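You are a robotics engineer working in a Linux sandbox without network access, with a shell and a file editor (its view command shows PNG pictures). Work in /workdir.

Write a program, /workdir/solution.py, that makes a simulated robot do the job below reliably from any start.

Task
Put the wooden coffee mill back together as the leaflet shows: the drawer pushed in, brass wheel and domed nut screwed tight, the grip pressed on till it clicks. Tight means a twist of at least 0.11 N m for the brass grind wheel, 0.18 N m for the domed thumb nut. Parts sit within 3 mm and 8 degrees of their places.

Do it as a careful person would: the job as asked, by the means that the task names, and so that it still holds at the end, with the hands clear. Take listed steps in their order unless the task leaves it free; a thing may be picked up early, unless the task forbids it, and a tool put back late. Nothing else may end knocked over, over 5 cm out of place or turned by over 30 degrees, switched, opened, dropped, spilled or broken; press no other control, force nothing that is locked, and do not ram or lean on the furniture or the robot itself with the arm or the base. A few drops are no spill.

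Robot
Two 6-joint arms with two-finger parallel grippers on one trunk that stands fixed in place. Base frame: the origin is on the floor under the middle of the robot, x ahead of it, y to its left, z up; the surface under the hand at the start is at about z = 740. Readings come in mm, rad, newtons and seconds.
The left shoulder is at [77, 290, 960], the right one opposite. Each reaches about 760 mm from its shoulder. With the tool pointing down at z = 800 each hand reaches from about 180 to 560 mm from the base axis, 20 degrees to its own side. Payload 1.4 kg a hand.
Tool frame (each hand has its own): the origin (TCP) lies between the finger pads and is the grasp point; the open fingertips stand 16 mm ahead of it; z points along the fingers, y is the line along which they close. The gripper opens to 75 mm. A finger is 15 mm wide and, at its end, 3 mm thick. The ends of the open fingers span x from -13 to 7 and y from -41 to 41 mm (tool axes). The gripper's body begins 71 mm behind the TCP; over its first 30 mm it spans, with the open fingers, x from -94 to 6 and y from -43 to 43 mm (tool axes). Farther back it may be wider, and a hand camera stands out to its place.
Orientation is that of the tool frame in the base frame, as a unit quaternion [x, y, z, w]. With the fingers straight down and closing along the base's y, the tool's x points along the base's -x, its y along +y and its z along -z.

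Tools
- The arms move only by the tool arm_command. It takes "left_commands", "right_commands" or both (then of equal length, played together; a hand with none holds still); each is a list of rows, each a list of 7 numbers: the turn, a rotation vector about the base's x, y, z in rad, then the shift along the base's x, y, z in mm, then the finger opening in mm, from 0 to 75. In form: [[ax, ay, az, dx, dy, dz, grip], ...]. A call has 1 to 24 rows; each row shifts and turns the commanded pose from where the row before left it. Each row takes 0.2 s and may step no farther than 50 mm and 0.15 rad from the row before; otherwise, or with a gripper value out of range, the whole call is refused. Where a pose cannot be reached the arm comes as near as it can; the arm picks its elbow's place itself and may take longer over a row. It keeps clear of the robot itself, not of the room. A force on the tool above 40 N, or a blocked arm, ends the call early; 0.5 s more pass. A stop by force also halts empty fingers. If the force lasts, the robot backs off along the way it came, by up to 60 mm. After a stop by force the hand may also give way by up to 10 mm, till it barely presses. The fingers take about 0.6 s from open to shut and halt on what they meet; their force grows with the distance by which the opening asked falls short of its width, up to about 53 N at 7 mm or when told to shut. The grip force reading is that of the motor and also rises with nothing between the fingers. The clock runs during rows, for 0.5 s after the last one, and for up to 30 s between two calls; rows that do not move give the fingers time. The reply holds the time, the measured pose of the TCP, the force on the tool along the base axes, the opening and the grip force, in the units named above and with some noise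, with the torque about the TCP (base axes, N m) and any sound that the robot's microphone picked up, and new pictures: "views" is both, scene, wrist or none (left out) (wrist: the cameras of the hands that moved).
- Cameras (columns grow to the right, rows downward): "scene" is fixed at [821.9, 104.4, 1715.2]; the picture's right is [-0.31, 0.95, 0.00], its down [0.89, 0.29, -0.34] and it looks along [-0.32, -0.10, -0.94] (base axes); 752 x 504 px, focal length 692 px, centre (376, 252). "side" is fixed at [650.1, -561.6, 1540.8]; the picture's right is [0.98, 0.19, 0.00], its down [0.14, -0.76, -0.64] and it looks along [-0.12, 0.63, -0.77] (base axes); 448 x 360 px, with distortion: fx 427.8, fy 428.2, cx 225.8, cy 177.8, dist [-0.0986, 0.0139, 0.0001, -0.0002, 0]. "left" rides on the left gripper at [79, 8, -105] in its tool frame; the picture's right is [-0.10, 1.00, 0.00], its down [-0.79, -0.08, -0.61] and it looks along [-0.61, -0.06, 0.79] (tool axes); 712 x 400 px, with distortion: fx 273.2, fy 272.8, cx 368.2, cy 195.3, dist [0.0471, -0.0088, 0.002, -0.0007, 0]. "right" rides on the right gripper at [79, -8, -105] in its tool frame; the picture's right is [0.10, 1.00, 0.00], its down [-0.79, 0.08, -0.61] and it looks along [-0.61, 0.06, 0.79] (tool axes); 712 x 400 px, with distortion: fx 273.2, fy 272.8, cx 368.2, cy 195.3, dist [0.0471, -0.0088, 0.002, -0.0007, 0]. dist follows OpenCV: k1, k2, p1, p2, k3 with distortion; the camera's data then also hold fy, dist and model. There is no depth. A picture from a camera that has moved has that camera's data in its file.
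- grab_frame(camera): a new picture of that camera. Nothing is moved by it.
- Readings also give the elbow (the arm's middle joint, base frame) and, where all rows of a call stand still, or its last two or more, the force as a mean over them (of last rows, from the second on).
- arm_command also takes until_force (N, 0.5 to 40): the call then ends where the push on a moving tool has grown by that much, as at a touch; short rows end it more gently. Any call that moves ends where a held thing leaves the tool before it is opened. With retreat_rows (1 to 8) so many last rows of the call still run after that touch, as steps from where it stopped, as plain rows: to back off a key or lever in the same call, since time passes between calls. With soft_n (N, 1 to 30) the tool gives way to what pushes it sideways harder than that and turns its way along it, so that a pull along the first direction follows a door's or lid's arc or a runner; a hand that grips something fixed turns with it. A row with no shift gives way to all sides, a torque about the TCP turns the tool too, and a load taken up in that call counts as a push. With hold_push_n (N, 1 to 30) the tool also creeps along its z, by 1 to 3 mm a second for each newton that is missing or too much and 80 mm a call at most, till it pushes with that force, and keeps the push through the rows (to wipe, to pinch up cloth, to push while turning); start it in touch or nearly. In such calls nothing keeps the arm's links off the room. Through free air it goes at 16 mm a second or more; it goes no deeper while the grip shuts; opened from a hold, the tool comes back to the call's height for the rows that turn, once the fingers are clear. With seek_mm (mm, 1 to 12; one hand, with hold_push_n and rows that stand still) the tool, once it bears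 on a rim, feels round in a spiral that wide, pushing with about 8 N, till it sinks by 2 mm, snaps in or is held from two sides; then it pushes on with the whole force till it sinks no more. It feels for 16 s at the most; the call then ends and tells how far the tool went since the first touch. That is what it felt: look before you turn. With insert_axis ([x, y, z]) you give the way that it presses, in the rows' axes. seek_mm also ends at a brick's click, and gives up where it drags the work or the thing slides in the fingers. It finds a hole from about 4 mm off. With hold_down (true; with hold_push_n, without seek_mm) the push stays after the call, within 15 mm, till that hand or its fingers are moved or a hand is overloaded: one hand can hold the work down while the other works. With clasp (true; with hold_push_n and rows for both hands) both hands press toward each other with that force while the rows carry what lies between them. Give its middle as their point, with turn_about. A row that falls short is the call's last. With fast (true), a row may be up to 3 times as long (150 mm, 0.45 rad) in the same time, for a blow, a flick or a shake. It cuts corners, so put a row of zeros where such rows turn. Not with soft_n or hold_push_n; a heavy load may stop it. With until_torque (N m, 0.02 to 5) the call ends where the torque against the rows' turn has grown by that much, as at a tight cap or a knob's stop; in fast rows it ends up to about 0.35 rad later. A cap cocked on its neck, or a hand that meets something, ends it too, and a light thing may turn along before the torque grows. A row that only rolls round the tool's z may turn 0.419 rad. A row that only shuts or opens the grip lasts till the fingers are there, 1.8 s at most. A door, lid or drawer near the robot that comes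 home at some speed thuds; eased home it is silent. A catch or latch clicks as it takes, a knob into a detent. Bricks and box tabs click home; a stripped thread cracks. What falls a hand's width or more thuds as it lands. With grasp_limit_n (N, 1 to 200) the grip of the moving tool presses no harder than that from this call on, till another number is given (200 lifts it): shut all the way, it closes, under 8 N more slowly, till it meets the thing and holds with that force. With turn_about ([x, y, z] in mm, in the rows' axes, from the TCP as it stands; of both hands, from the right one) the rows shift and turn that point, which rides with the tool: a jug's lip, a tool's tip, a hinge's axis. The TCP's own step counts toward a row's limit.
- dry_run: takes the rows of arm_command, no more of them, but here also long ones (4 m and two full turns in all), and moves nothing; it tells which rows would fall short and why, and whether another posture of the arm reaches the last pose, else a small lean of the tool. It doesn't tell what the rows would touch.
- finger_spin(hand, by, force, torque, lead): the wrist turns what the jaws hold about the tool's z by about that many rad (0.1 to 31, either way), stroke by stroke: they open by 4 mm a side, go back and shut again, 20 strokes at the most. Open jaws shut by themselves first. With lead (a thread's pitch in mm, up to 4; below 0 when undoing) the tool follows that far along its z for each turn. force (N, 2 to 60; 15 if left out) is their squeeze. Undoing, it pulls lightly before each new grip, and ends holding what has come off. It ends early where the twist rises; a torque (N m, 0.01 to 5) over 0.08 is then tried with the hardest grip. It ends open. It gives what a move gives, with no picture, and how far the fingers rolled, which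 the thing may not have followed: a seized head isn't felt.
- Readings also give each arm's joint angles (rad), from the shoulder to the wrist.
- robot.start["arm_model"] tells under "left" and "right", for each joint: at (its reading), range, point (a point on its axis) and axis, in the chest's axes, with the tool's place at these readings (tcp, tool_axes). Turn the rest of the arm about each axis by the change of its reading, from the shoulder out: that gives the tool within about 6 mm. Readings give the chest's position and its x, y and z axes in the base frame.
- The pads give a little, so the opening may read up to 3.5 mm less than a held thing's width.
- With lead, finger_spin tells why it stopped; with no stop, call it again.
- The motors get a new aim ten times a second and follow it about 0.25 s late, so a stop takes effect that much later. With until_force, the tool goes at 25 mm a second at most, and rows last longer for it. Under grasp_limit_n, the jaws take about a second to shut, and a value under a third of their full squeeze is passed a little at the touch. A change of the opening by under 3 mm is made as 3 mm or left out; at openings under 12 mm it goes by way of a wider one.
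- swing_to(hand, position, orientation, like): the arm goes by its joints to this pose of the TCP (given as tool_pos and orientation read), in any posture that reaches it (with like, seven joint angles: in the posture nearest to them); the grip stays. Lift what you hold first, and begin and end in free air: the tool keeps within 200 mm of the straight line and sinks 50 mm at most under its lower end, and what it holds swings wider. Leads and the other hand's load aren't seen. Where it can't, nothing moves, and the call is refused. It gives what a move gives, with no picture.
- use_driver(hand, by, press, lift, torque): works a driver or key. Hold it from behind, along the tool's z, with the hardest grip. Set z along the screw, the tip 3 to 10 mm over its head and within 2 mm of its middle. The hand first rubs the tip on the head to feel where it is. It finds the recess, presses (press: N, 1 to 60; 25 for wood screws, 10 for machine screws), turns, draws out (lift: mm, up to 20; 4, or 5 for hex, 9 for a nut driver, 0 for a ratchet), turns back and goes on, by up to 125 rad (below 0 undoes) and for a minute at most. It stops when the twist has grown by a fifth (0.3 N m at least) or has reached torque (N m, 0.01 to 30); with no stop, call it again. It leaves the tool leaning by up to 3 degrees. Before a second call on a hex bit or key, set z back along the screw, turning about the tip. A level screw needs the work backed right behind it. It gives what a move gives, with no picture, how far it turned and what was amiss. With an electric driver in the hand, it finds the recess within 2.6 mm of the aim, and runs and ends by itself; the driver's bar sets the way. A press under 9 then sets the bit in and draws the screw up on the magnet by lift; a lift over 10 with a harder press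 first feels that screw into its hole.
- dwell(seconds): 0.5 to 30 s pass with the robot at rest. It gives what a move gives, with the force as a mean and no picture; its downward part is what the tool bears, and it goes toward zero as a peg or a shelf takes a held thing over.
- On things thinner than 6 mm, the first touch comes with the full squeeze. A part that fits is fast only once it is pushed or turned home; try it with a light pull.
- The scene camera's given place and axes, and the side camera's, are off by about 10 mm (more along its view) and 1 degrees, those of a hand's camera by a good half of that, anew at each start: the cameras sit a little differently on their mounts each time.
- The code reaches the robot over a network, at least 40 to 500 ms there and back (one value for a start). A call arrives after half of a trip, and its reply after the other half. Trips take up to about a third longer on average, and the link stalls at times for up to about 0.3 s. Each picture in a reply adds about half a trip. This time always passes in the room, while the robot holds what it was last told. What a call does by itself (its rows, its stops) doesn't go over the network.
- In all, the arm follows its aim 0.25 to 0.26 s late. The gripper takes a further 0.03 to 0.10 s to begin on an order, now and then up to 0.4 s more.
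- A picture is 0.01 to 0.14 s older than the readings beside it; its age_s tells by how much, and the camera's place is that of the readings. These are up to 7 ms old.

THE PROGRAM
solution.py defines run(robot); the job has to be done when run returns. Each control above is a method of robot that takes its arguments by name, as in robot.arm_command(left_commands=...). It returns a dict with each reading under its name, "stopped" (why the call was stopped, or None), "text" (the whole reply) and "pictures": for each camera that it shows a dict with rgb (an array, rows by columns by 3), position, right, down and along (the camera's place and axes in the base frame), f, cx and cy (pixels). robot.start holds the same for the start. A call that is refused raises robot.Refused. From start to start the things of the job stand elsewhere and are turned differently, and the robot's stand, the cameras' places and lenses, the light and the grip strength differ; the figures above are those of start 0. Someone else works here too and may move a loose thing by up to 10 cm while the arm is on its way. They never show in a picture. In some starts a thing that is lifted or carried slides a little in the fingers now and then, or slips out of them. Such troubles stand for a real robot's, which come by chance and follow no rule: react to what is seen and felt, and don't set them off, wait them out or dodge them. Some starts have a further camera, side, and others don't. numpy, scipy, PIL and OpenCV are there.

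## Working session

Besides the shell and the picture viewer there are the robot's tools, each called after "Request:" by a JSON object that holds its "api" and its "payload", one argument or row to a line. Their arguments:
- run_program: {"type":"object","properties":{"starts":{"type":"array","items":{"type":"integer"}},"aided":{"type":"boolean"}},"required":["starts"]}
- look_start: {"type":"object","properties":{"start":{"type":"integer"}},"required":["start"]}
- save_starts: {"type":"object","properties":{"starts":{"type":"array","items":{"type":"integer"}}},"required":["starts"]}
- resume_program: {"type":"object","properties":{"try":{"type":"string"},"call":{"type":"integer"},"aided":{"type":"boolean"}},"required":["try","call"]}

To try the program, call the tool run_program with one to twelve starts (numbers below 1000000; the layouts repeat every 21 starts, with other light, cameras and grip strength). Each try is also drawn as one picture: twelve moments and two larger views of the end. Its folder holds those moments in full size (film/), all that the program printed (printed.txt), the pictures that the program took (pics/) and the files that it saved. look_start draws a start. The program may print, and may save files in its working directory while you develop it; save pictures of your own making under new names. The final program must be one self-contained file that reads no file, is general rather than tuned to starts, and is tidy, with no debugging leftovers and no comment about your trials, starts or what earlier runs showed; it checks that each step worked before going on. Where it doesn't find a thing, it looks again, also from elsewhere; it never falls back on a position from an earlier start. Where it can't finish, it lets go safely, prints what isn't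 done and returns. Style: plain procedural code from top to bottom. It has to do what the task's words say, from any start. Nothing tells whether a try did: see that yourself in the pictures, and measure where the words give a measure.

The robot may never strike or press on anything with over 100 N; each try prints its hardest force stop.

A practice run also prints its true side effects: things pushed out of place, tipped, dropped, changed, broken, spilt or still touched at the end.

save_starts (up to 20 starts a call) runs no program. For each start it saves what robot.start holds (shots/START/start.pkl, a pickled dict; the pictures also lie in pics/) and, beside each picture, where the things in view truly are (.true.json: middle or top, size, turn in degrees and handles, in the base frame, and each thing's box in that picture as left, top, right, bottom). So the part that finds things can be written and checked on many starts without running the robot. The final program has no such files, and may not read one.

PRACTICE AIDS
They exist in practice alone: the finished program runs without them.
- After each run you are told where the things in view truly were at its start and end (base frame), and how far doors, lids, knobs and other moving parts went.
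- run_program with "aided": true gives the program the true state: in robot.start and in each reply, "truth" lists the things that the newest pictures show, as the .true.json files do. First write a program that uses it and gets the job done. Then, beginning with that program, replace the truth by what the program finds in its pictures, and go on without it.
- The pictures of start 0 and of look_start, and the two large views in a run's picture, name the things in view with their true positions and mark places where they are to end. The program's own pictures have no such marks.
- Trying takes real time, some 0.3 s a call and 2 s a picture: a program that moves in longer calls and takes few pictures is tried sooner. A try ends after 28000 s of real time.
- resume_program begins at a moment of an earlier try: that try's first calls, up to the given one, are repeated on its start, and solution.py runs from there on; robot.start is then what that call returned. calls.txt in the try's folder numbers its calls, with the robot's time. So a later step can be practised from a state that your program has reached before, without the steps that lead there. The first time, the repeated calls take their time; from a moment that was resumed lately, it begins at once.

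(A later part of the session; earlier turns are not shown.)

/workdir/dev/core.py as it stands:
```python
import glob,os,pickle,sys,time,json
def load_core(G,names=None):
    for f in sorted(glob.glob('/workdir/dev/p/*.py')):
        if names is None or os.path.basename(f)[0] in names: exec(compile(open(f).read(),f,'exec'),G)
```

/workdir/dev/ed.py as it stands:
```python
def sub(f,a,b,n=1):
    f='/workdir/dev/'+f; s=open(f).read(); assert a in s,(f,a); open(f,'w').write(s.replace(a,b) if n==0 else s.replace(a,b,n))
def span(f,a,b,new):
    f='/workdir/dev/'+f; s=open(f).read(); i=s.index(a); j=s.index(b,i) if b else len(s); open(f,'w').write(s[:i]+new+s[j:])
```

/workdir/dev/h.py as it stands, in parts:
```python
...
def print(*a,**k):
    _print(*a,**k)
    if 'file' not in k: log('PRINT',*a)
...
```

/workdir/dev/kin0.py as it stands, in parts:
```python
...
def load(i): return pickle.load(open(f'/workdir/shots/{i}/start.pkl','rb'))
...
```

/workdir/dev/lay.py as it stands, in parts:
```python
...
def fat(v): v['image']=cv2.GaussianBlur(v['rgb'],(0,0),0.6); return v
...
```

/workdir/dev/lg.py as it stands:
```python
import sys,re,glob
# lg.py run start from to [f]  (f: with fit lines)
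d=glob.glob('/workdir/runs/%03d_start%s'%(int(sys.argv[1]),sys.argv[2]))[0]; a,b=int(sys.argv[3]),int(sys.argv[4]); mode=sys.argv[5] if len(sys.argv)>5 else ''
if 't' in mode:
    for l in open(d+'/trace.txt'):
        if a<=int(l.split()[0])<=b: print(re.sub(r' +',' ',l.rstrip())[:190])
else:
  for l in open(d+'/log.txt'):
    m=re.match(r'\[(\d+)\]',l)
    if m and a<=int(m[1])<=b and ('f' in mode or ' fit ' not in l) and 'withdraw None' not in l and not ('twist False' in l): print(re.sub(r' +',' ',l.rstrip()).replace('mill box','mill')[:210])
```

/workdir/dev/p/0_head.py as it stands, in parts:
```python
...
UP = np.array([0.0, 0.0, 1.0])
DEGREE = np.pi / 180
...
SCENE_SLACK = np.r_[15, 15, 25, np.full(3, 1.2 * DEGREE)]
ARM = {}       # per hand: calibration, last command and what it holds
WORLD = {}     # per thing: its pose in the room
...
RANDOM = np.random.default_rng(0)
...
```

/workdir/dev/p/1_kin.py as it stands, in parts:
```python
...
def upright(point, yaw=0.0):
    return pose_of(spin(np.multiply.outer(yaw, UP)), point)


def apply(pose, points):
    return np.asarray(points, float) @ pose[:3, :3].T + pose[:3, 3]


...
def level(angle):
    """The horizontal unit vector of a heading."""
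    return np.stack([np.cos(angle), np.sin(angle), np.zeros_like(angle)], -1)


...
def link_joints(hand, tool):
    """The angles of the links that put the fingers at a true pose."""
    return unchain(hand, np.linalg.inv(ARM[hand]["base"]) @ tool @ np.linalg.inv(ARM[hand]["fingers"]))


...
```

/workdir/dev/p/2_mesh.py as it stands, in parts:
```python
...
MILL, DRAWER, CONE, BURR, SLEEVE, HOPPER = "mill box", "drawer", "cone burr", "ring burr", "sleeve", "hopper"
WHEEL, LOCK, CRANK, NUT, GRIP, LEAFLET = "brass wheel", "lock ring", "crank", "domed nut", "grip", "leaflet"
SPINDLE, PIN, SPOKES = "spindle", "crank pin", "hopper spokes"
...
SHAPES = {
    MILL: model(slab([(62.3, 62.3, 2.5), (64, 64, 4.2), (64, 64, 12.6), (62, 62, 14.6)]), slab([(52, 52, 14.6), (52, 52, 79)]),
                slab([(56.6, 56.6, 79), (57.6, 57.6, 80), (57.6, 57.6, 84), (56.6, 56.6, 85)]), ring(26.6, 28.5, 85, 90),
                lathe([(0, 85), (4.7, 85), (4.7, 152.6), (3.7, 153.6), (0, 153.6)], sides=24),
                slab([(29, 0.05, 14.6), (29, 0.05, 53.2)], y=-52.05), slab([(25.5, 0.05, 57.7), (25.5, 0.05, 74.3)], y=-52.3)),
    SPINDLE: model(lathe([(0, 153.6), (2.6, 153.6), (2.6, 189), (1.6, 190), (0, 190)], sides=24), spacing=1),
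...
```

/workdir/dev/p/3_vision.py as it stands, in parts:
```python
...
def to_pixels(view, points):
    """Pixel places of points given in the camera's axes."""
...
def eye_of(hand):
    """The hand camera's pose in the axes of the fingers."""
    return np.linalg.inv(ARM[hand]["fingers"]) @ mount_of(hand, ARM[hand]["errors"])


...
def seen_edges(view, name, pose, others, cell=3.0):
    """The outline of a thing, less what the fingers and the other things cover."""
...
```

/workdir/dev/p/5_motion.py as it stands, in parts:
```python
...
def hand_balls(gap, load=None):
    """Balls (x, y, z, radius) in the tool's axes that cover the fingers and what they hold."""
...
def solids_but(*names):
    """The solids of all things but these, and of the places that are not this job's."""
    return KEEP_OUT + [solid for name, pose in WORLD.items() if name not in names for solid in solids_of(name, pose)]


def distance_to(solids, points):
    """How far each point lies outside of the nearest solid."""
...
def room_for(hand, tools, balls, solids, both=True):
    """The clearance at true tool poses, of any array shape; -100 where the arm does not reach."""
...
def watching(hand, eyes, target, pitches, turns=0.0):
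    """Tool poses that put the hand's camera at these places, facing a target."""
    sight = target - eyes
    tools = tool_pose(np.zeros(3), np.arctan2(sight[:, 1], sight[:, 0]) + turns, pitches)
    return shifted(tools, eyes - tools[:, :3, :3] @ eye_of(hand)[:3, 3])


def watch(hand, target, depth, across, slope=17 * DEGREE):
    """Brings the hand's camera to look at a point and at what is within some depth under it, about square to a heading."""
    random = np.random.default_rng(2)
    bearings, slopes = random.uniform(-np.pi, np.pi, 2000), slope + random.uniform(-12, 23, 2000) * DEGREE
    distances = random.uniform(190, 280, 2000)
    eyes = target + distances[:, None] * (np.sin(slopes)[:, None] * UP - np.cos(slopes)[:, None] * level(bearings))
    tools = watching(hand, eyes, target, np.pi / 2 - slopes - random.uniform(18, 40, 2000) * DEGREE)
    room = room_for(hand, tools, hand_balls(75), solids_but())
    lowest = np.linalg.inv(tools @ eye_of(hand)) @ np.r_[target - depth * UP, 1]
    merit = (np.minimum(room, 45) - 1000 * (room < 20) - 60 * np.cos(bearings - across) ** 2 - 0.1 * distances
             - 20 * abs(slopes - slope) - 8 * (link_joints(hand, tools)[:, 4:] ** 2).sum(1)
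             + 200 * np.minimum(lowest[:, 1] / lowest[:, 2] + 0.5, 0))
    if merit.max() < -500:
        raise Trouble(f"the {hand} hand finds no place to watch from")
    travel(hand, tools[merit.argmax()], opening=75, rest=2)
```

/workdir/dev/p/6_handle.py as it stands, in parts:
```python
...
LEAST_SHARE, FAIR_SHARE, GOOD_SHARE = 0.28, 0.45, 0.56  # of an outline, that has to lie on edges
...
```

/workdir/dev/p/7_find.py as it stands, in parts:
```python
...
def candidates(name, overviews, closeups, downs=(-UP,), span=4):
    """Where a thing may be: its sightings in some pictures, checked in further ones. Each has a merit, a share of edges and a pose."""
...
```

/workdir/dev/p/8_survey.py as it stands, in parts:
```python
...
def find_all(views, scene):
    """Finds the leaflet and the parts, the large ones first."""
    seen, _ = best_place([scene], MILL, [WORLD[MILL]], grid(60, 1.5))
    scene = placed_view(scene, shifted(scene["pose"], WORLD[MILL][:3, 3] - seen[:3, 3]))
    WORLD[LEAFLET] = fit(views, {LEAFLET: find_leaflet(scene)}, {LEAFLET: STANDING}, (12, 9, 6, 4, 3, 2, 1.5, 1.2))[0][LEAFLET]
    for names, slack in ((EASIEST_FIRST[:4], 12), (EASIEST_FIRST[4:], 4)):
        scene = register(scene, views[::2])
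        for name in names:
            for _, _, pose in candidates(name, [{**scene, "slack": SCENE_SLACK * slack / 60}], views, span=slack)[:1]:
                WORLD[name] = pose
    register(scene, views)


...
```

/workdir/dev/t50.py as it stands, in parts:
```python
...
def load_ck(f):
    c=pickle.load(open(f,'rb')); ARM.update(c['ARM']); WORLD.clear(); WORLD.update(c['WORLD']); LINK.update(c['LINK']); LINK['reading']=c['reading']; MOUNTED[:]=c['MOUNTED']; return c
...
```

```bash
cd /workdir/dev; cat > x.py <<'E'
from ed import *
span('p/5_motion.py','    random = np.random.default_rng(2)\n    bearings','    if merit.max() < -500:','''    bearings, slopes = RANDOM.uniform(-np.pi, np.pi, 5000), RANDOM.uniform(5 * DEGREE, slope + 23 * DEGREE, 5000)
    distances = 190 + 200 * RANDOM.random(5000) ** 2
    sights = distances[:, None] * (np.sin(slopes)[:, None] * UP - np.cos(slopes)[:, None] * level(bearings))
    tools = watching(hand, target + sights, target, np.pi / 2 - slopes - RANDOM.uniform(18, 40, 5000) * DEGREE)
    room = room_for(hand, tools, hand_balls(75), solids_but())
    hidden = distance_to(solids_but(), target + sights[:, None] * np.linspace(0.25, 0.7, 8)[:, None]).min(1) < 3
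    lowest = np.linalg.inv(tools @ eye_of(hand)) @ np.r_[target - depth * UP, 1]
    merit = (np.minimum(room, 45) - 1000 * (room < 20) - 100 * hidden - 60 * np.cos(bearings - across) ** 2 - 0.1 * distances
             - 0.2 * np.maximum(distances - 270, 0) - 30 * abs(slopes - slope) - 8 * (link_joints(hand, tools)[:, 4:] ** 2).sum(1)
             + 200 * np.minimum(lowest[:, 1] / lowest[:, 2] + 0.5, 0))
''')
sub('p/8_survey.py','''            for _, _, pose in candidates(name, [{**scene, "slack": SCENE_SLACK * slack / 60}], views, span=slack)[:1]:
                WORLD[name] = pose
''','''            for _, share, pose in candidates(name, [{**scene, "slack": SCENE_SLACK * slack / 60}], views, span=slack)[:1]:
                if share > GOOD_SHARE:
                    WORLD[name] = pose
''')
E
python3 x.py; cat > t72.py <<'E'
from lay import *; import sys
from t50 import load_ck
load_ck('/workdir/runs/053_start21/ck_drawer.pkl')
WORLD[CONE]=upright([484,-185,740]); WORLD[NUT]=upright([620,-7,740])
G={}
def travel(hand,tool,**k): G['t']=tool
for p in ([620,-7],[660,0],[700,0],[730,0],[700,-100],[740,-100],[760,-200],[790,-200],[700,-300],[400,-100],[380,-250],[450,-380]):
  s=''; t=time.time()
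  for a in (.78,-.78):
    try:
        T=np.r_[p,751.]; watch('right',T,0,a,45*DEGREE); e=(G['t']@eye_of('right'))[:3,3]-T; s+=' | d %.0f slope %.0f bear %.0f'%(np.linalg.norm(e),np.degrees(np.arcsin(e[2]/np.linalg.norm(e))),np.degrees(np.arctan2(-e[1],-e[0])))
    except Trouble: s+=' | none'
  print(p,s,'%.1f'%(time.time()-t))
E
python3 t72.py
```

```text
Traceback (most recent call last):
  File "/workdir/dev/t72.py", line 11, in <module>
    T=np.r_[p,751.]; watch('right',T,0,a,45*DEGREE); e=(G['t']@eye_of('right'))[:3,3]-T; s+=' | d %.0f slope %.0f bear %.0f'%(np.linalg.norm(e),np.degrees(np.arcsin(e[2]/np.linalg.norm(e))),np.degrees(np.arctan2(-e[1],-e[0])))
                     ~~~~~^^^^^^^^^^^^^^^^^^^^^^^^^
  File "/workdir/dev/p/5_motion.py", line 255, in watch
    travel(hand, tools[merit.argmax()], opening=75, rest=2)
    ~~~~~~^^^^^^^^^^^^^^^^^^^^^^^^^^^^^^^^^^^^^^^^^^^^^^^^^
  File "/workdir/dev/p/5_motion.py", line 206, in travel
    if follow(hand, ARM[hand]["base"] @ chain(hand, np.linspace(a, b, 40))[0] @ ARM[hand]["fingers"], pace, **options):
       ~~~~~~^^^^^^^^^^^^^^^^^^^^^^^^^^^^^^^^^^^^^^^^^^^^^^^^^^^^^^^^^^^^^^^^^^^^^^^^^^^^^^^^^^^^^^^^^^^^^^^^^^^^^^^^^
  File "/workdir/dev/p/5_motion.py", line 195, in follow
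    return send(hand, paced(hand, aims, pace), **options)
  File "/workdir/dev/p/5_motion.py", line 149, in send
    LINK["reading"] = LINK["robot"].arm_command(**{hand + "_commands": part.tolist()}, **options)
                      ~~~~^^^^^^^^^
KeyError: 'robot'
```

```bash
cd /workdir/dev; sed -i "s/^def travel(hand,tool,\*\*k): G\['t'\]=tool/import lay; lay.travel=lambda hand,tool,**k: G.update(t=tool)/" t72.py; python3 t72.py; for s in 24 29; do echo == $s; grep -an "PRINT" ../runs/053_start$s/log.txt | cut -c1-150; done
```

```text
[620, -7]  | d 303 slope 15 bear 80 | d 344 slope 34 bear 50 0.5
[660, 0]  | d 312 slope 22 bear 71 | d 265 slope 37 bear 44 0.4
[700, 0]  | d 263 slope 30 bear 22 | d 234 slope 23 bear 52 0.4
[730, 0]  | d 288 slope 26 bear 32 | d 294 slope 24 bear 43 0.3
[700, -100]  | d 258 slope 33 bear 12 | d 254 slope 29 bear 41 0.4
[740, -100]  | d 274 slope 27 bear 11 | d 191 slope 14 bear 27 0.3
[760, -200]  | d 206 slope 12 bear -14 | d 257 slope 23 bear 26 0.3
[790, -200]  | d 262 slope 20 bear -10 | d 267 slope 18 bear 28 0.3
[700, -300]  | d 217 slope 29 bear -24 | d 251 slope 30 bear 30 0.5
[400, -100]  | d 254 slope 60 bear -20 | d 240 slope 47 bear 44 1.2
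[380, -250]  | d 231 slope 57 bear -35 | d 214 slope 41 bear 36 1.1
[450, -380]  | d 205 slope 44 bear -40 | d 216 slope 46 bear 44 1.3
== 24
79:[108] PRINT Trying again, as there is no room to put the drawer in.
383:[498] PRINT Trying again, as the crank is not seen in the fingers.
533:[636] PRINT Trying again, as the domed nut does not go on.
546:[659] PRINT    [659] STOP stopped in row 7 (left hand): the held thing left the tool; the commanded pose is now the measured one
548:[659] PRINT Trying again, as the domed nut slipped out of the fingers.
639:[775] PRINT    [775] STOP stopped in row 21 (right hand): the held thing left the tool; the commanded pose is now the measured one
641:[775] PRINT Trying again, as the fingers have slid off the domed nut.
652:[792] PRINT Trying again, as the fingers have slid off the domed nut.
706:[875] PRINT DONE 875
== 29
319:[380] PRINT Trying again, as the fingers have slid off the brass wheel.
322:[384] PRINT Trying again, as the right arm was stopped on its way.
524:[624] PRINT Trying again, as the domed nut does not go on.
611:[801] PRINT DONE 801
```

```bash
cd /workdir/dev; python3 lg.py 53 24 78 135 | cut -c1-190 | head -12; echo ...; python3 lg.py 53 24 470 520 f | cut -c1-190 | head -40
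```

```text
[78] CK cal call 78 t 204.0 cpu 40
[79] take drawer right hd 9 p 58 [ 739.1 -100.3 740. ] lean 0 cpu 59
[85] shut at [22.4 4.1 40.2]
[87] took drawer gap 7.0
[93] put down [680. -60. 740.]
[94] shift [ 0. -30.] -32
[98] shut at [70. 0.3 72.7]
[108] shifted [ 3.2 -4.5] -0.7 TRUE mill [-0. 0. 0.] yaw 0.0 tilt 0 | mill [501. -50.] 51.0 0
[108] PRINT Trying again, as there is no room to put the drawer in.
[109] take drawer right hd 18 p 52 [682.8 -61.7 740. ] lean 0 cpu 85
[115] shut at [20.1 13.8 24. ]
[117] took drawer gap 29.0
...
[473] lower True [ -0.4 -0.3 153.5] yaw -109.9 lean 0.1 TRUE lock ring [ -1. -0.1 153. ] yaw -27.0 tilt 1 | mill [498. -14.] 83.0 0
[477] fit 2 mill 0.81/1222 d[0.4 0.5 0.1] 0.1
[477] fit 2 mill 0.79/1143 d[0.2 0.2 0. ] 0.0 lock ring 0.94/81 d[-0.5 -0.3 0.1] 0.6
[478] seated lock ring 0.1 [ -0.4 -0.3 153.5] yaw -109.9 lean 0.6 TRUE lock ring [ -1. -0.1 153. ] yaw -27.0 tilt 0 | mill [498. -14.] 83.0 0
[479] CK lock_ring call 479 t 1301.9 cpu 125
[482] fit 1 mill 0.90/529 d[-3.1 -1.2 0.1] 0.4
[482] fit 1 crank 0.97/63 d[0. 0. 0.] 0.0
[482] fit 1 grip 1.00/19 d[-0.1 0. -0. ] 0.0
[482] fit 1 domed nut 1.00/26 d[-0. 0. -0.] 0.0
[482] take crank left hd -3 p 40 [676.2 134.6 740. ] lean 0 cpu 125
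[484] fit 1 crank 0.85/197 d[-1.2 -2.2 1.6] 0.3
[484] fit 1 crank 0.93/203 d[-0.7 0.3 0.5] 0.5
[490] unsettled [-0. -1. -2.1]
[490] shut at [ 8.5 1.1 20.5]
[492] took crank gap 19.4
[492] ease 126
[498] fit 2 mill 0.84/945 d[2.8 0.7 0.1] 0.2
[498] fit 2 mill 0.82/947 d[-0.1 0. 0.2] 0.1 crank 0.40/344 d[ 0.2 -0.9 -0.8] 2.1
[498] fit 2 mill 0.81/961 d[-0.1 -0.1 0.1] 0.0 crank 0.44/330 d[ 0.9 -0.3 0.1] 0.7
[498] fit 2 mill 0.81/962 d[-0.1 -0.1 0.1] 0.1 crank 0.41/342 d[ 0.7 -0.4 0.2] 1.2
[498] fit 2 mill 0.80/966 d[-0.1 -0.2 0. ] 0.0 crank 0.42/342 d[-0.9 -0.8 -0.2] 2.4
[498] fit 2 mill 0.81/955 d[-0.1 -0.1 0.1] 0.0 crank 0.45/354 d[0.7 0.2 0.4] 1.3
[498] fit 2 mill 0.78/957 d[-0.1 -0.3 0. ] 0.0 crank 0.43/329 d[-0.8 0.2 0.9] 0.6
[498] fit 2 mill 0.78/961 d[-0.2 -0.4 -0. ] 0.0 crank 0.40/328 d[-1. 0. 0.3] 1.0
[498] fit 2 mill 0.81/957 d[-0.1 -0. 0.1] 0.1 crank 0.39/337 d[-0.8 -0.3 0.5] 2.1
[498] fit 2 mill 0.81/954 d[-0.1 0.2 0.2] 0.1 crank 0.44/358 d[ 1.6 -1.3 -0.4] 1.9
[498] fit 2 mill 0.79/957 d[-0.1 -0.3 0. ] 0.0 crank 0.38/341 d[-1.6 0.2 0.8] 1.4
[498] fit 2 mill 0.82/896 d[-0. -0.1 -0.1] 0.1 crank 0.43/350 d[ 0.1 0.3 -0. ] 0.4 spindle 0.81/63 d[ 1. -0.8 0.1] 0.0
[498] PRINT Trying again, as the crank is not seen in the fingers.
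[508] fit 1 crank 0.32/238 d[0.3 0.3 0.2] 1.7
[508] fit 1 crank 0.90/226 d[-0.7 -0. 0.6] 0.9
[508] put down [675. 132.5 741.6]
[510] fit 1 mill 0.93/518 d[-3.6 -1.7 0.1] 0.3
[510] fit 1 crank 0.97/67 d[-0.2 1.1 0. ] 0.6
[510] fit 1 grip 1.00/19 d[-0. -0. -0.] 0.0
[510] fit 1 domed nut 1.00/27 d[ 0. -0. -0.] 0.0
[510] take crank left hd -7 p 40 [677.1 131.7 740. ] lean 0 cpu 130
[512] fit 1 crank 0.99/140 d[ 2.4 -2. -0.1] 0.4
[512] fit 1 crank 0.99/140 d[ 1.1 -0.6 -0.1] 0.4
[515] shut at [ 9.9 0. 22.1]
```

```bash
cd /workdir/dev; python3 lg.py 53 24 560 830 | cut -c1-190 | grep -v "overlook\|cands\|feel"; python3 lg.py 53 24 768 793 t | cut -c1-170
```

```text
[562] shut at [ 7.9 -0.2 16.2]
[564] took domed nut gap 24.6
[564] ease 123
[570] hold [ -3.7 5.5 202.4] yaw -45.4 lean 1.5 tip [-4.1 -1.3]
[573] unsettled [-0.1 -1.5 2.6]
[581] lower False [ -0.1 -0.1 188.9] yaw -44.9 lean 1.1 TRUE domed nut [ -0.1 1. 188. ] yaw 24.0 tilt 2 | mill [498. -14.] 83.0 0
[584] hold [ -0.6 0.7 196.1] yaw -44.8 lean 1.2 tip [-4.3 -1.3]
[587] unsettled [-0.8 -2.3 0.5]
[595] lower False [ -4.1 1.7 190.4] yaw -45.2 lean 1.3 TRUE domed nut [ -4.2 1.5 189. ] yaw 23.0 tilt 2 | mill [498. -14.] 83.0 0
[598] hold [ -4.2 2.4 196.2] yaw -45.7 lean 0.6 tip [-4.5 -0.1]
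[609] lower False [ -2.2 1.3 190.4] yaw -45.3 lean 1.3 TRUE domed nut [ -3.2 1.6 189. ] yaw 23.0 tilt 2 | mill [498. -14.] 83.0 0
[612] hold [ -2.9 2.1 198. ] yaw -45.7 lean 0.6 tip [-3.9 0.3]
[621] lower False [ -2.7 1.8 189.8] yaw -45.0 lean 1.3 TRUE domed nut [ -3.2 1.6 189. ] yaw 24.0 tilt 3 | mill [498. -14.] 83.0 0
[624] hold [ -3.9 2.7 198.1] yaw -45.0 lean 0.8 tip [-4.2 0.4]
[627] unsettled [-0.7 -0.8 1.5]
[635] lower False [ -2.5 1.2 190. ] yaw -45.1 lean 1.3 TRUE domed nut [ -2.2 1.7 189. ] yaw 23.0 tilt 3 | mill [498. -14.] 83.0 0
[636] PRINT Trying again, as the domed nut does not go on.
[647] put down [617.7 42.9 739.9]
[649] take domed nut left hd -40 p 52 [618.5 42.3 740. ] lean 0 cpu 161
[657] unsettled [ 0. 0.1 -1. ]
[657] shut at [ 7.3 -0.1 15.2]
[659] PRINT [659] STOP stopped in row 7 (left hand): the held thing left the tool; the commanded pose is now the measured one
[659] STOP stopped in row 7 (left hand): the held thing left the tool; the commanded pose is now the measured one
[659] PRINT Trying again, as the domed nut slipped out of the fingers.
[685] examined domed nut True [619.5 41. 750.7] 0 TRUE [625.0, 41.0, 751.0] tilt 0 yaw 66.0
[685] take domed nut left hd -40 p 52 [619.5 41. 740. ] lean 0 cpu 227
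[691] shut at [ 7.7 -0.3 15.6]
[693] took domed nut gap 24.4
[693] ease 122
[699] hold [ -1.9 5.4 199.7] yaw -46.2 lean 4.1 tip [-2.9 0.5]
[708] lower False [ 1. -2.2 184.8] yaw -44.7 lean 1.1 TRUE domed nut [ 0. 0. 184.] yaw 23.0 tilt 4 | mill [498. -14.] 83.0 0
[711] hold [ -0.1 0.5 192.4] yaw -43.9 lean 2.4 tip [-4.1 0.1]
[718] lower True [ -0.3 -0.3 183.8] yaw -44.9 lean 1.0 TRUE domed nut [ 0. 0. 183.] yaw 22.0 tilt 0 | mill [498. -14.] 83.0 0
[725] seated domed nut 7.5 [ 0.2 3.9 184.5] yaw -108.4 lean 1.3 TRUE domed nut [ 0. 0. 183.] yaw -42.0 tilt 0 | mill [498. -14.] 83.0 0
[725] strokes right [ 37. 84.5 -15.5]
[730] seated domed nut 8.8 [ -2.2 2.5 185.8] yaw -108.3 lean 0.7 TRUE domed nut [ 0. 0. 183.] yaw -42.0 tilt 0 | mill [498. -14.] 83.0 0
[775] PRINT [775] STOP stopped in row 21 (right hand): the held thing left the tool; the commanded pose is now the measured one
[775] STOP stopped in row 21 (right hand): the held thing left the tool; the commanded pose is now the measured one
[775] PRINT Trying again, as the fingers have slid off the domed nut.
[784] seated domed nut 1.5 [ -0.7 0.1 178.5] yaw 0.3 lean 0.8 TRUE domed nut [ 0. 0. 177.] yaw 14.0 tilt 0 | mill [498. -14.] 83.0 0
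[786] strokes left [ 37. 13.3 -86.7]
[789] seated domed nut 0.2 [ -0.7 -0.5 177.2] yaw 0.3 lean 0.9 TRUE domed nut [ 0. 0. 177.] yaw 14.0 tilt 0 | mill [498. -14.] 83.0 0
[792] PRINT Trying again, as the fingers have slid off the domed nut.
[801] seated domed nut 1.7 [ -0.9 0.1 178.7] yaw 1.4 lean 0.6 TRUE domed nut [ 0. 0. 177.] yaw 13.0 tilt 0 | mill [498. -14.] 83.0 0
[803] strokes left [ 37. 13.6 -86.4]
[806] seated domed nut 0.4 [ -0.6 -1. 177.4] yaw 1.3 lean 0.4 TRUE domed nut [ 0. 0. 177.] yaw 13.0 tilt 0 | mill [498. -14.] 83.0 0
[817] twist True TRUE domed nut [ -0. 0. 177.] yaw -8.0 tilt 0 | mill [497. -15.] 82.0 0 TRUE crank [ 0.1 0.3 161. ] yaw 3.0 tilt 0 | mill [497. -15.] 82.0 0
[823] twist True TRUE domed nut [ -0. 0. 177.] yaw -11.0 tilt 0 | mill [497. -15.] 82.0 0 TRUE crank [ 0.1 0.3 161. ] yaw 3.0 tilt 0 | mill [497. -15.] 82.0 0
[828] seated domed nut 0.7 [ -0.3 -0.7 177.7] yaw 0.2 lean 0.4 TRUE domed nut [ -0. 0. 177.] yaw -11.0 tilt 0 | mill [497. -15.] 82.0 0
768 follow screw_down r 21 t 2178.8 [485. -14.7 940.8] hd 85 p 37 lag [-0.3 2.2 2.3] 0.3 F [-1.6 -1.1 0.5] gap 38.0 0.1
769 follow screw_down r 21 t 2184.9 [488.9 -12.7 941.3] hd -16 p 39 lag [ 8.2 -2.2 2.7] 1.6 F [ 1.9 -1.9 -0.2] gap 25.6 10.1
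770 follow screw_down r 21 t 2190.1 [485.4 -15.4 939.7] hd 85 p 38 lag [-0.1 1.9 1.5] 0.7 F [-0.9 0.2 -0.6] gap 37.6 0.1
771 follow screw_down r 21 t 2196.2 [488. -11.8 938. ] hd -16 p 39 lag [ 7.5 -1.7 -0.1] 1.5 F [ 0.8 -1.6 0.3] gap 25.0 9.6
772 follow screw_down r 21 t 2201.6 [485.7 -15.7 938.4] hd 85 p 38 lag [0. 1.8 0.5] 0.8 F [-0.5 0.4 0.2] gap 38.0 0.1
773 follow screw_down r 21 t 2207.6 [489.3 -12.5 937.8] hd -16 p 39 lag [ 8.8 -2.1 -0. ] 1.8 F [ 2.2 -0.2 -0.5] gap 25.0 5.9
774 follow screw_down r 21 t 2212.9 [485.7 -16.2 939.5] hd 85 p 38 lag [-0.1 1.4 1.9] 0.6 F [-1. -0.9 -0.6] gap 38.0 0.1
775 follow screw_down r 21 t 2219.3 [495.8 -14.2 950.4] hd -17 p 41 lag [15.2 -3.7 12.4] 4.3 F [ 1.4 -2.9 1.1] gap 4.8 0.7
776 let_go withdraw r 2 t 2221.0 [496.6 -13.6 951.2] hd -17 p 41 lag [ 1.8 -1. 1. ] 0.5 F [-0.4 0.4 0.3] gap 32.0 0.0
777 follow glide r 12 t 2224.3 [496.6 -14.4 987.3] hd -17 p 41 lag [-0.2 -0.6 1.8] 0.1 F [-0.6 -0.2 -1.5] gap 32.0 0.0
778 follow travel r 17 t 2228.6 [ 388.6 -399.8 1018.7] hd 0 p 20 lag [ 0.7 -0.3 -1.1] 0.3 F [ 0.5 -0.9 0.4] gap 32.0 0.1
780 follow travel l 19 t 2234.5 [452.9 22. 989.8] hd -46 p 51 lag [1.8 0.2 1.7] 0.3 F [ 0.4 0.2 -0.1] gap 75.0 0.0
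781 follow travel r 16 t 2239.0 [398.4 -99.2 993. ] hd 49 p 43 lag [ 1.3 -1.3 -1.3] 0.5 F [ 0.5 -0.3 0.3] gap 74.6 0.0
785 follow travel l 17 t 2246.1 [ 390.4 398.4 1019.3] hd -1 p 20 lag [ 1. -2.2 -3.3] 0.5 F [ 0.5 -0.4 0.9] gap 75.0 0.1
786 follow travel r 14 t 2249.8 [ 390.1 -401.3 1019.8] hd -0 p 20 lag [ 0.2 0.3 -0.1] 0.3 F [ 0.2 0.2 -0.2] gap 74.6 0.0
787 follow travel l 20 t 2255.4 [485.2 -8.6 978. ] hd -38 p 37 lag [-1.4 0.1 0. ] 0.2 F [-1.1 1.5 -0.7] gap 38.0 0.0
790 follow glide l 10 t 2259.9 [482.2 -8.3 932.9] hd -39 p 36 lag [-0.1 -0.3 -0.8] 0.2 F [1.1 0. 0.1] gap 38.0 0.1
791 follow screw_down l 14 t 2263.7 [480.9 -14.8 938. ] hd 13 p 37 lag [-0.5 -0.5 1.1] 0.3 F [-0.5 0.4 -0.5] gap 38.0 0.0
792 follow screw_down l 18 t 2269.2 [480.8 6.3 934. ] hd -64 p 34 lag [-5.5 10.7 -3.8] 3.0 F [1.4 2.4 2. ] gap 19.0 8.3
793 let_go withdraw l 2 t 2270.7 [486.6 -3.9 935.9] hd -64 p 37 lag [ 0.6 1.7 -0.9] 0.7 F [-1.7 0.6 -0.5] gap 36.0 0.0
```

```bash
cd /workdir/dev; python3 lg.py 53 24 570 570 f | cut -c1-200 | tail -4;  python3 lg.py 53 24 584 584 f | cut -c1-200 | tail -3; cat tile.py; cat > t73.py <<'E'
from lay import *; import sys
def ov(v,poses,W,c=None,crop=60,scale=5):
    if c is not None: v={**v,'pose':c}
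    im=(255*(v['rgb'][...,::-1]/255.)**0.7).astype(np.uint8); inv=np.linalg.inv(v['pose'])
    ctr=to_pixels(v,apply(inv,W[MILL][:3,3]+float(sys.argv[2])*UP)[None])[0].astype(int); x0,y0=np.maximum(ctr-crop,0)
    im=cv2.resize(cv2.copyMakeBorder(im,0,200,0,200,0)[y0:y0+2*crop,x0:x0+2*crop],None,fx=scale,fy=scale,interpolation=cv2.INTER_CUBIC); raw=im.copy()
    for n,P in poses.items():
        i=seen_edges(v,n,P,{**W,**poses})
        for p in (to_pixels(v,apply(inv@P,SHAPES[n]['points'][i]))-[x0,y0]+.5)*scale: cv2.circle(im,(int(p[0]*8),int(p[1]*8)),9,(0,255,0) if n in(SPINDLE,PIN) else (255,0,255),-1,cv2.LINE_AA,3)
    return np.vstack([raw[::-1,::-1],im[::-1,::-1]])
if __name__=='__main__':
    f=pickle.load(open(sys.argv[1],'rb')); ARM.update(f['ARM']); WORLD.update(f['WORLD'])
    cv2.imwrite('/workdir/v/a.png',np.hstack([ov(fat(v),f['result'][0],f['WORLD'],c,*map(int,sys.argv[3:])) for v,c in zip(f['views'],f['result'][2])]))
E
ls ../runs/053_start24/fit_570*; python3 t73.py ../runs/053_start24/fit_570_box.pkl 185 55 4
```

```text
[570] fit 2 mill 0.71/1423 d[ 1.9 0.6 -0.5] 0.5 domed nut 0.72/81 d[ 0.8 -0.2 -1.1] 3.9
[570] fit 2 mill 0.70/1426 d[ 1.9 0.6 -0.5] 0.5 domed nut 0.81/79 d[ 1.8 -0.1 -1.2] 2.3
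[570] fit 2 mill 0.78/1389 d[ 3.2 1.1 -0.9] 0.4 domed nut 0.98/82 d[-1.6 0.1 0.1] 0.5 spindle 0.53/30 d[-0.9 -0.2 0.2] 0.0
[570] hold [ -3.7 5.5 202.4] yaw -45.4 lean 1.5 tip [-4.1 -1.3]
[584] fit 2 mill 0.79/1391 d[-0. -0. -0.] 0.0 domed nut 0.80/82 d[-0.5 -0.1 0.1] 3.4
[584] fit 2 mill 0.80/1389 d[-0. -0. 0.1] 0.0 domed nut 0.97/79 d[-0.2 0.1 0. ] 0.7 spindle 0.50/30 d[-0.2 0.1 -0.2] 0.0
[584] hold [ -0.6 0.7 196.1] yaw -44.8 lean 1.2 tip [-4.3 -1.3]
import sys,cv2,numpy as np
def tile(ims,cols,out,scale=1.0,labels=None):
    h=max(i.shape[0] for i in ims); w=max(i.shape[1] for i in ims)
    rows=-(-len(ims)//cols); T=np.zeros((rows*h,cols*w,3),np.uint8)
    for k,im in enumerate(ims):
        im=im.copy()
        if labels: cv2.putText(im,str(labels[k]),(4,16),0,0.5,(0,255,255),1)
        T[k//cols*h:k//cols*h+im.shape[0],k%cols*w:k%cols*w+im.shape[1]]=im
    if scale!=1: T=cv2.resize(T,None,fx=scale,fy=scale,interpolation=cv2.INTER_CUBIC if scale>1 else cv2.INTER_AREA)
    cv2.imwrite(out,T)
def gam(im,g=0.6): return (255*(im/255.)**g).astype(np.uint8)
if __name__=='__main__':
    cols=int(sys.argv[1]); sc=float(sys.argv[2]); g=float(sys.argv[3])
    tile([gam(cv2.imread(f),g) for f in sys.argv[4:]],cols,'/workdir/v/a.png',sc,[f.split('/')[-1][:-4] for f in sys.argv[4:]])
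../runs/053_start24/fit_570_box.pkl
```

View /workdir/v/a.png

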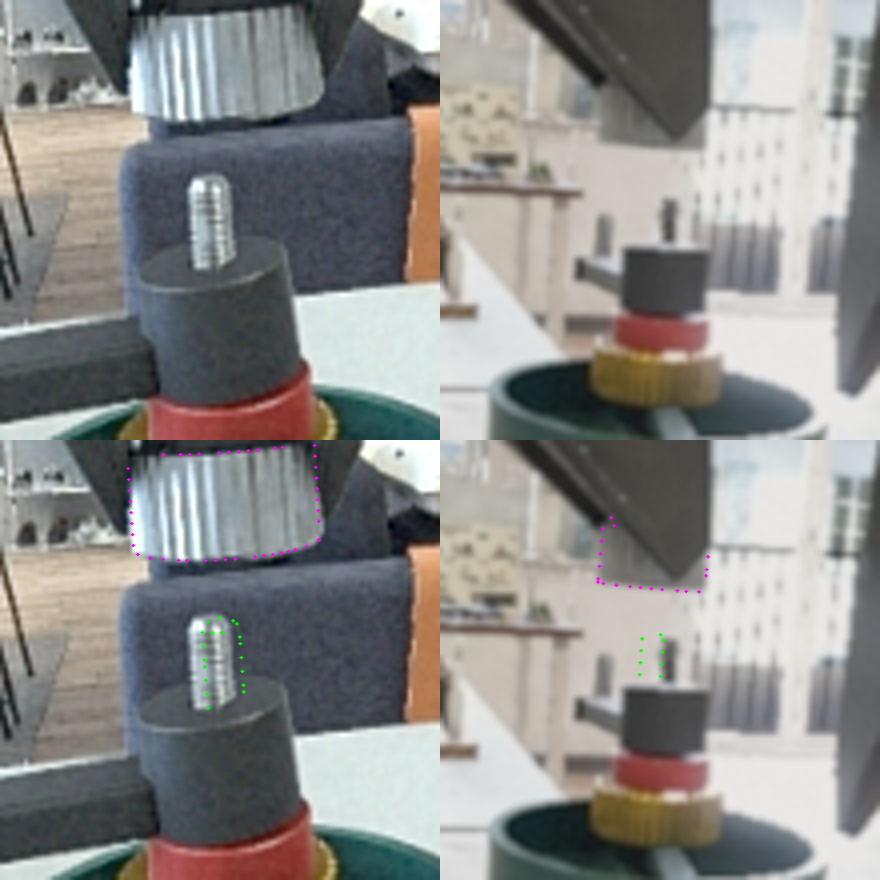

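```bash
cd /workdir/dev; python3 lg.py 53 24 570 570 f | cut -c1-200 | head -3; cat p/3_vision.py | sed -n 95,239p
```

```text
[570] fit 2 mill 0.63/1411 d[1.2 1.8 1.8] 0.1
[570] fit 2 mill 0.70/1427 d[ 2. 0.6 -0.5] 0.5 domed nut 0.98/85 d[-2.3 0.4 0.2] 1.3
[570] fit 2 mill 0.70/1424 d[ 2. 0.6 -0.5] 0.5 domed nut 0.99/82 d[-2.6 -0.1 0.1] 1.5
    hull = cv2.convexHull(np.rint(to_pixels(view, local[local[:, 2] > 5])).astype(np.int32))
    if hull is not None:
        cv2.fillConvexPoly(mask, hull, 0)
        cv2.polylines(mask, [hull], True, 0, 2 * margin)


def view_of(camera, picture):
    """A picture with what the arms read when it was taken."""
    rgb = np.ascontiguousarray(picture["rgb"][..., :3])
    lens = [[picture["f"], 0, picture["cx"] - 0.5], [0, picture.get("fy", picture["f"]), picture["cy"] - 0.5], [0, 0, 1]]
    view = {"camera": camera, "rgb": rgb, "image": cv2.GaussianBlur(rgb, (0, 0), 0.6), "lens": np.array(lens),
            "dist": np.array(picture.get("dist", np.zeros(5)), float), "arms": {hand: (*posture(hand), gap_of(hand)) for hand in SIDE}}
    if camera not in SIDE:
        view["slack"] = SCENE_SLACK / (15 if camera in LINK else 1)
        return placed_view(view, LINK.get(camera, camera_pose(picture)))
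    view["joints"], view["lag"], view["gap"], view["slack"] = *view["arms"][camera], POSE_SLACK
    return placed_view(view, true_tool(camera, view["joints"], view["lag"]) @ eye_of(camera))


def placed_view(view, pose):
    """A view with its camera at this pose, and with the robot's own body masked out."""
    view = {**view, "pose": pose, "free": np.pad(np.ones(np.subtract(view["rgb"].shape[:2], 8), np.uint8), 4), "fingers": {}}
    view.pop("slope", None)
    for hand, (joints, lag, gap) in view["arms"].items():
        if hand == view["camera"]:
            tool = view["tool"] = pose @ np.linalg.inv(eye_of(hand))
            blot(view["free"], view, apply(tool, slab([(52, 62, -92), (52, 62, -60)], -42)[0]), 5)
        else:
            tool = true_tool(hand, joints, lag)
            centres, radii = arm_balls(hand, link_joints(hand, tool)[None], np.zeros((0, 4)))
            centres = apply(np.linalg.inv(pose), centres[0])
            for centre, pixel, radius in zip(centres, to_pixels(view, centres), radii):
                if centre[2] > radius:
                    cv2.circle(view["free"], np.rint(pixel).astype(int), int(view["lens"][0, 0] * (radius + 4) / centre[2]), 0, -1)
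        view["fingers"][hand] = [apply(place, FINGERS[side]["triangles"]) for side, place in finger_poses(tool, gap).items()]
    return view


def eye_of(hand):
    """The hand camera's pose in the axes of the fingers."""
    return np.linalg.inv(ARM[hand]["fingers"]) @ mount_of(hand, ARM[hand]["errors"])


def look(camera):
    return view_of(camera, LINK["robot"].grab_frame(camera=camera)["pictures"][camera])


def seen_edges(view, name, pose, others, cell=3.0):
    """The outline of a thing, less what the fingers and the other things cover."""
    to_camera = np.linalg.inv(view["pose"])
    sight = pose[:3, 3] - view["pose"][:3, 3]
    screens = [triangles for pair in view["fingers"].values() for triangles in pair]
    for other, other_pose in others.items():
        offset = other_pose[:3, 3] - view["pose"][:3, 3]
        aside = np.linalg.norm(offset - sight * np.clip(offset @ sight / (sight @ sight), 0, 1))
        if other != name and aside < EXTENT[name] + EXTENT[other]:
            screens.append(apply(other_pose, SHAPES[other]["triangles"]))
    return outline(view, SHAPES[name], to_camera @ pose, [apply(to_camera, triangles) for triangles in screens], cell)


def fit(views, poses, spreads, reaches):
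    """Moves things, and the cameras within their slack, till the things' outlines lie on the pictures' edges.

    What is mounted goes along with the mill. Returns the new poses, for each thing the share of its outline that lies
    on an edge and that outline's length, and the cameras' poses.
    """
    names, views = list(poses), [dict(view) for view in views]
    members = [(i, name, np.eye(4)) for i, name in enumerate(names)]
    members += [(names.index(MILL), name, np.linalg.inv(WORLD[MILL]) @ WORLD[name])
                for name in MOUNTED if MILL in poses and name not in poses]
    first = np.array([*poses.values(), *(view["pose"] for view in views)])
    trust = 1 / np.concatenate([spreads[name] * [1, 1, 1, 1, 1, 0.01 if spins_freely(name, poses[name]) else 1] for name in names]
                               + [view["slack"] for view in views]) ** 2
    now, edges = first, {}
    for turn, reach in enumerate(reaches):
        system, pull = np.diag(trust), -trust * step_between(first, now).ravel()
        placed = {**WORLD, **{name: now[i] @ relative for i, name, relative in members}}
        on_edge, total = np.zeros(len(names)), np.zeros(len(names))
        for k, view in enumerate(views, len(names)):
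            view["pose"] = now[k]
            for i, name, _ in members:
                if turn % 2 == 0:
                    edges[k, name] = seen_edges(view, name, placed[name], placed)
                if len(edges[k, name]) < 4:
                    continue
                points, offset, rate, weight = edge_rows(view, SHAPES[name], placed[name], edges[k, name], reach)
                rows = np.c_[rate, np.cross(points - now[i, :3, 3], rate), -rate, -np.cross(points - now[k, :3, 3], rate)]
                where = np.r_[6 * i:6 * i + 6, 6 * k:6 * k + 6]
                system[np.ix_(where, where)] += rows.T @ (rows * weight[:, None]) / EDGE_NOISE ** 2
                pull[where] += rows.T @ (weight * offset) / EDGE_NOISE ** 2
                on_edge[i] += (weight > 0.12).sum()
                total[i] += len(weight)
        now = nudged(now, np.linalg.solve(system, pull).reshape(-1, 6))
    return dict(zip(names, now)), {name: (on_edge[i] / max(total[i], 1), total[i]) for i, name in enumerate(names)}, now[len(names):]


def slope_map(view, mask):
    """Per pixel, the doubled direction of the picture's edge there, scaled by how clear that edge is."""
    smooth = cv2.GaussianBlur(view["rgb"].astype(np.float32), (0, 0), 1.0)
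    across, down = (cv2.Sobel(smooth, -1, *way) / 8 for way in ((1, 0), (0, 1)))
    terms = np.dstack([(across ** 2 - down ** 2).sum(2), 2 * (across * down).sum(2)])
    return (terms * (mask / ((across ** 2 + down ** 2).sum(2) + 16))[..., None]).astype(np.float16)


def sampled(view, image, points, shifts):
    """For each shift of some room points, what an image of the view holds where they come to lie; yields it in parts."""
    to_camera = np.linalg.inv(view["pose"])
    for part in np.array_split(shifts, len(shifts) * len(points) // 60000 + 1):
        yield values_at(image, to_pixels(view, apply(to_camera, points) + (part @ to_camera[:3, :3].T)[:, None]))


def edge_score(view, name, pose, shifts, others):
    """For each shift of a thing: how much of its outline runs along edges, and that outline's length."""
    index = seen_edges(view, name, pose, others, 4.0)
    if not len(index):
        return np.zeros(len(shifts)), 0
    if "slope" not in view:
        view["slope"] = slope_map(view, view["free"])
    index = index[::len(index) // 160 + 1]
    place, points = np.linalg.inv(view["pose"]) @ pose, SHAPES[name]["points"][index]
    x, y = edge_frame(view, apply(place, points), SHAPES[name]["along"][index] @ place[:3, :3].T)[1].T
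    return np.concatenate([np.maximum(slope[..., 0] * (x * x - y * y) + slope[..., 1] * 2 * x * y, 0).sum(1)
                           for slope in sampled(view, view["slope"], apply(pose, points), shifts)]), len(index)


def grid(span, step, heights=(0,)):
    line = np.arange(-np.ceil(span / step), np.ceil(span / step) + 1) * step
    return np.stack(np.meshgrid(line, line, heights), -1).reshape(-1, 3)


def best_place(views, name, poses, shifts):
    """Of some poses of a thing, each with some shifts, the one whose outline the pictures bear out best."""
    scores = []
    for pose in poses:
        parts = [edge_score(view, name, pose, shifts, WORLD) for view in views]
        scores.append(sum(score for score, _ in parts) / (sum(count for _, count in parts) + 10))
    which, shift = np.unravel_index(np.argmax(scores), np.shape(scores))
    return shifted(poses[which], shifts[shift]), scores[which][shift]


def best_turn(views, name, pose, most=20):
    """The turn of a thing about its own axis, by at most so many degrees, that the pictures bear out best."""
    return best_place(views, name, pose @ upright(np.zeros(3), np.arange(-most, most + 1) * DEGREE), np.zeros((1, 3)))[0]
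```

```bash
cd /workdir/runs; for d in 049* 053*; do echo -n "$d: "; grep -a "  hold " $d/log.txt | sed 's/.*tip//' | tr -d '[]' | awk '{printf "%.1f ", sqrt($1*$1+$2*$2)}'; echo; done
```

```text
049_start11: 0.3 0.3 0.4 0.3 0.4 0.2 0.2 0.7 0.0 
049_start14: 0.4 0.0 0.3 0.1 0.2 1.4 1.4 1.6 0.0 
049_start16: 0.4 0.2 0.6 0.4 0.2 0.8 1.1 1.1 1.3 1.3 0.6 0.0 0.0 0.0 
049_start17: 1.0 0.8 0.7 0.5 0.4 0.5 0.3 1.0 0.0 
049_start18: 0.9 0.9 0.3 0.3 1.8 0.3 0.5 0.4 0.7 0.8 
049_start19: 1.6 0.4 0.4 1.1 2.3 2.4 2.4 2.4 1.9 2.1 2.5 0.0 
049_start2: 0.9 0.3 0.3 0.1 0.3 0.4 0.8 0.9 0.0 
049_start4: 4.3 1.0 0.3 0.6 0.5 0.6 0.7 0.5 0.4 0.0 
049_start7: 0.8 0.3 0.6 0.4 0.4 0.1 0.4 0.6 0.0 
053_start21: 0.2 0.2 0.1 1.5 0.4 1.1 0.3 0.3 0.4 0.0 
053_start22: 0.5 0.5 0.5 0.5 0.3 0.6 0.4 0.5 0.8 0.0 
053_start24: 0.9 0.6 0.9 0.9 0.1 1.7 0.5 1.8 1.3 4.3 4.5 4.5 3.9 4.2 2.9 4.1 0.0 
053_start26: 0.6 0.3 0.5 
053_start27: 0.1 0.4 0.7 0.7 1.1 0.6 0.8 1.3 0.0 
053_start29: 0.4 0.1 0.2 2.3 3.1 3.0 3.1 2.1 1.7 1.8 2.5 2.7 2.8 2.8 2.7 1.6 0.0 
053_start30: 0.3 0.1 0.2 0.2 1.4 0.8 0.5 0.6 0.0 
053_start31: 0.2 0.4 0.5 2.6 1.7 2.2 0.7 1.2 0.0 
053_start34: 0.9 0.3 0.3 0.3 0.3 0.2 0.1 1.1 0.0 
053_start39: 
```

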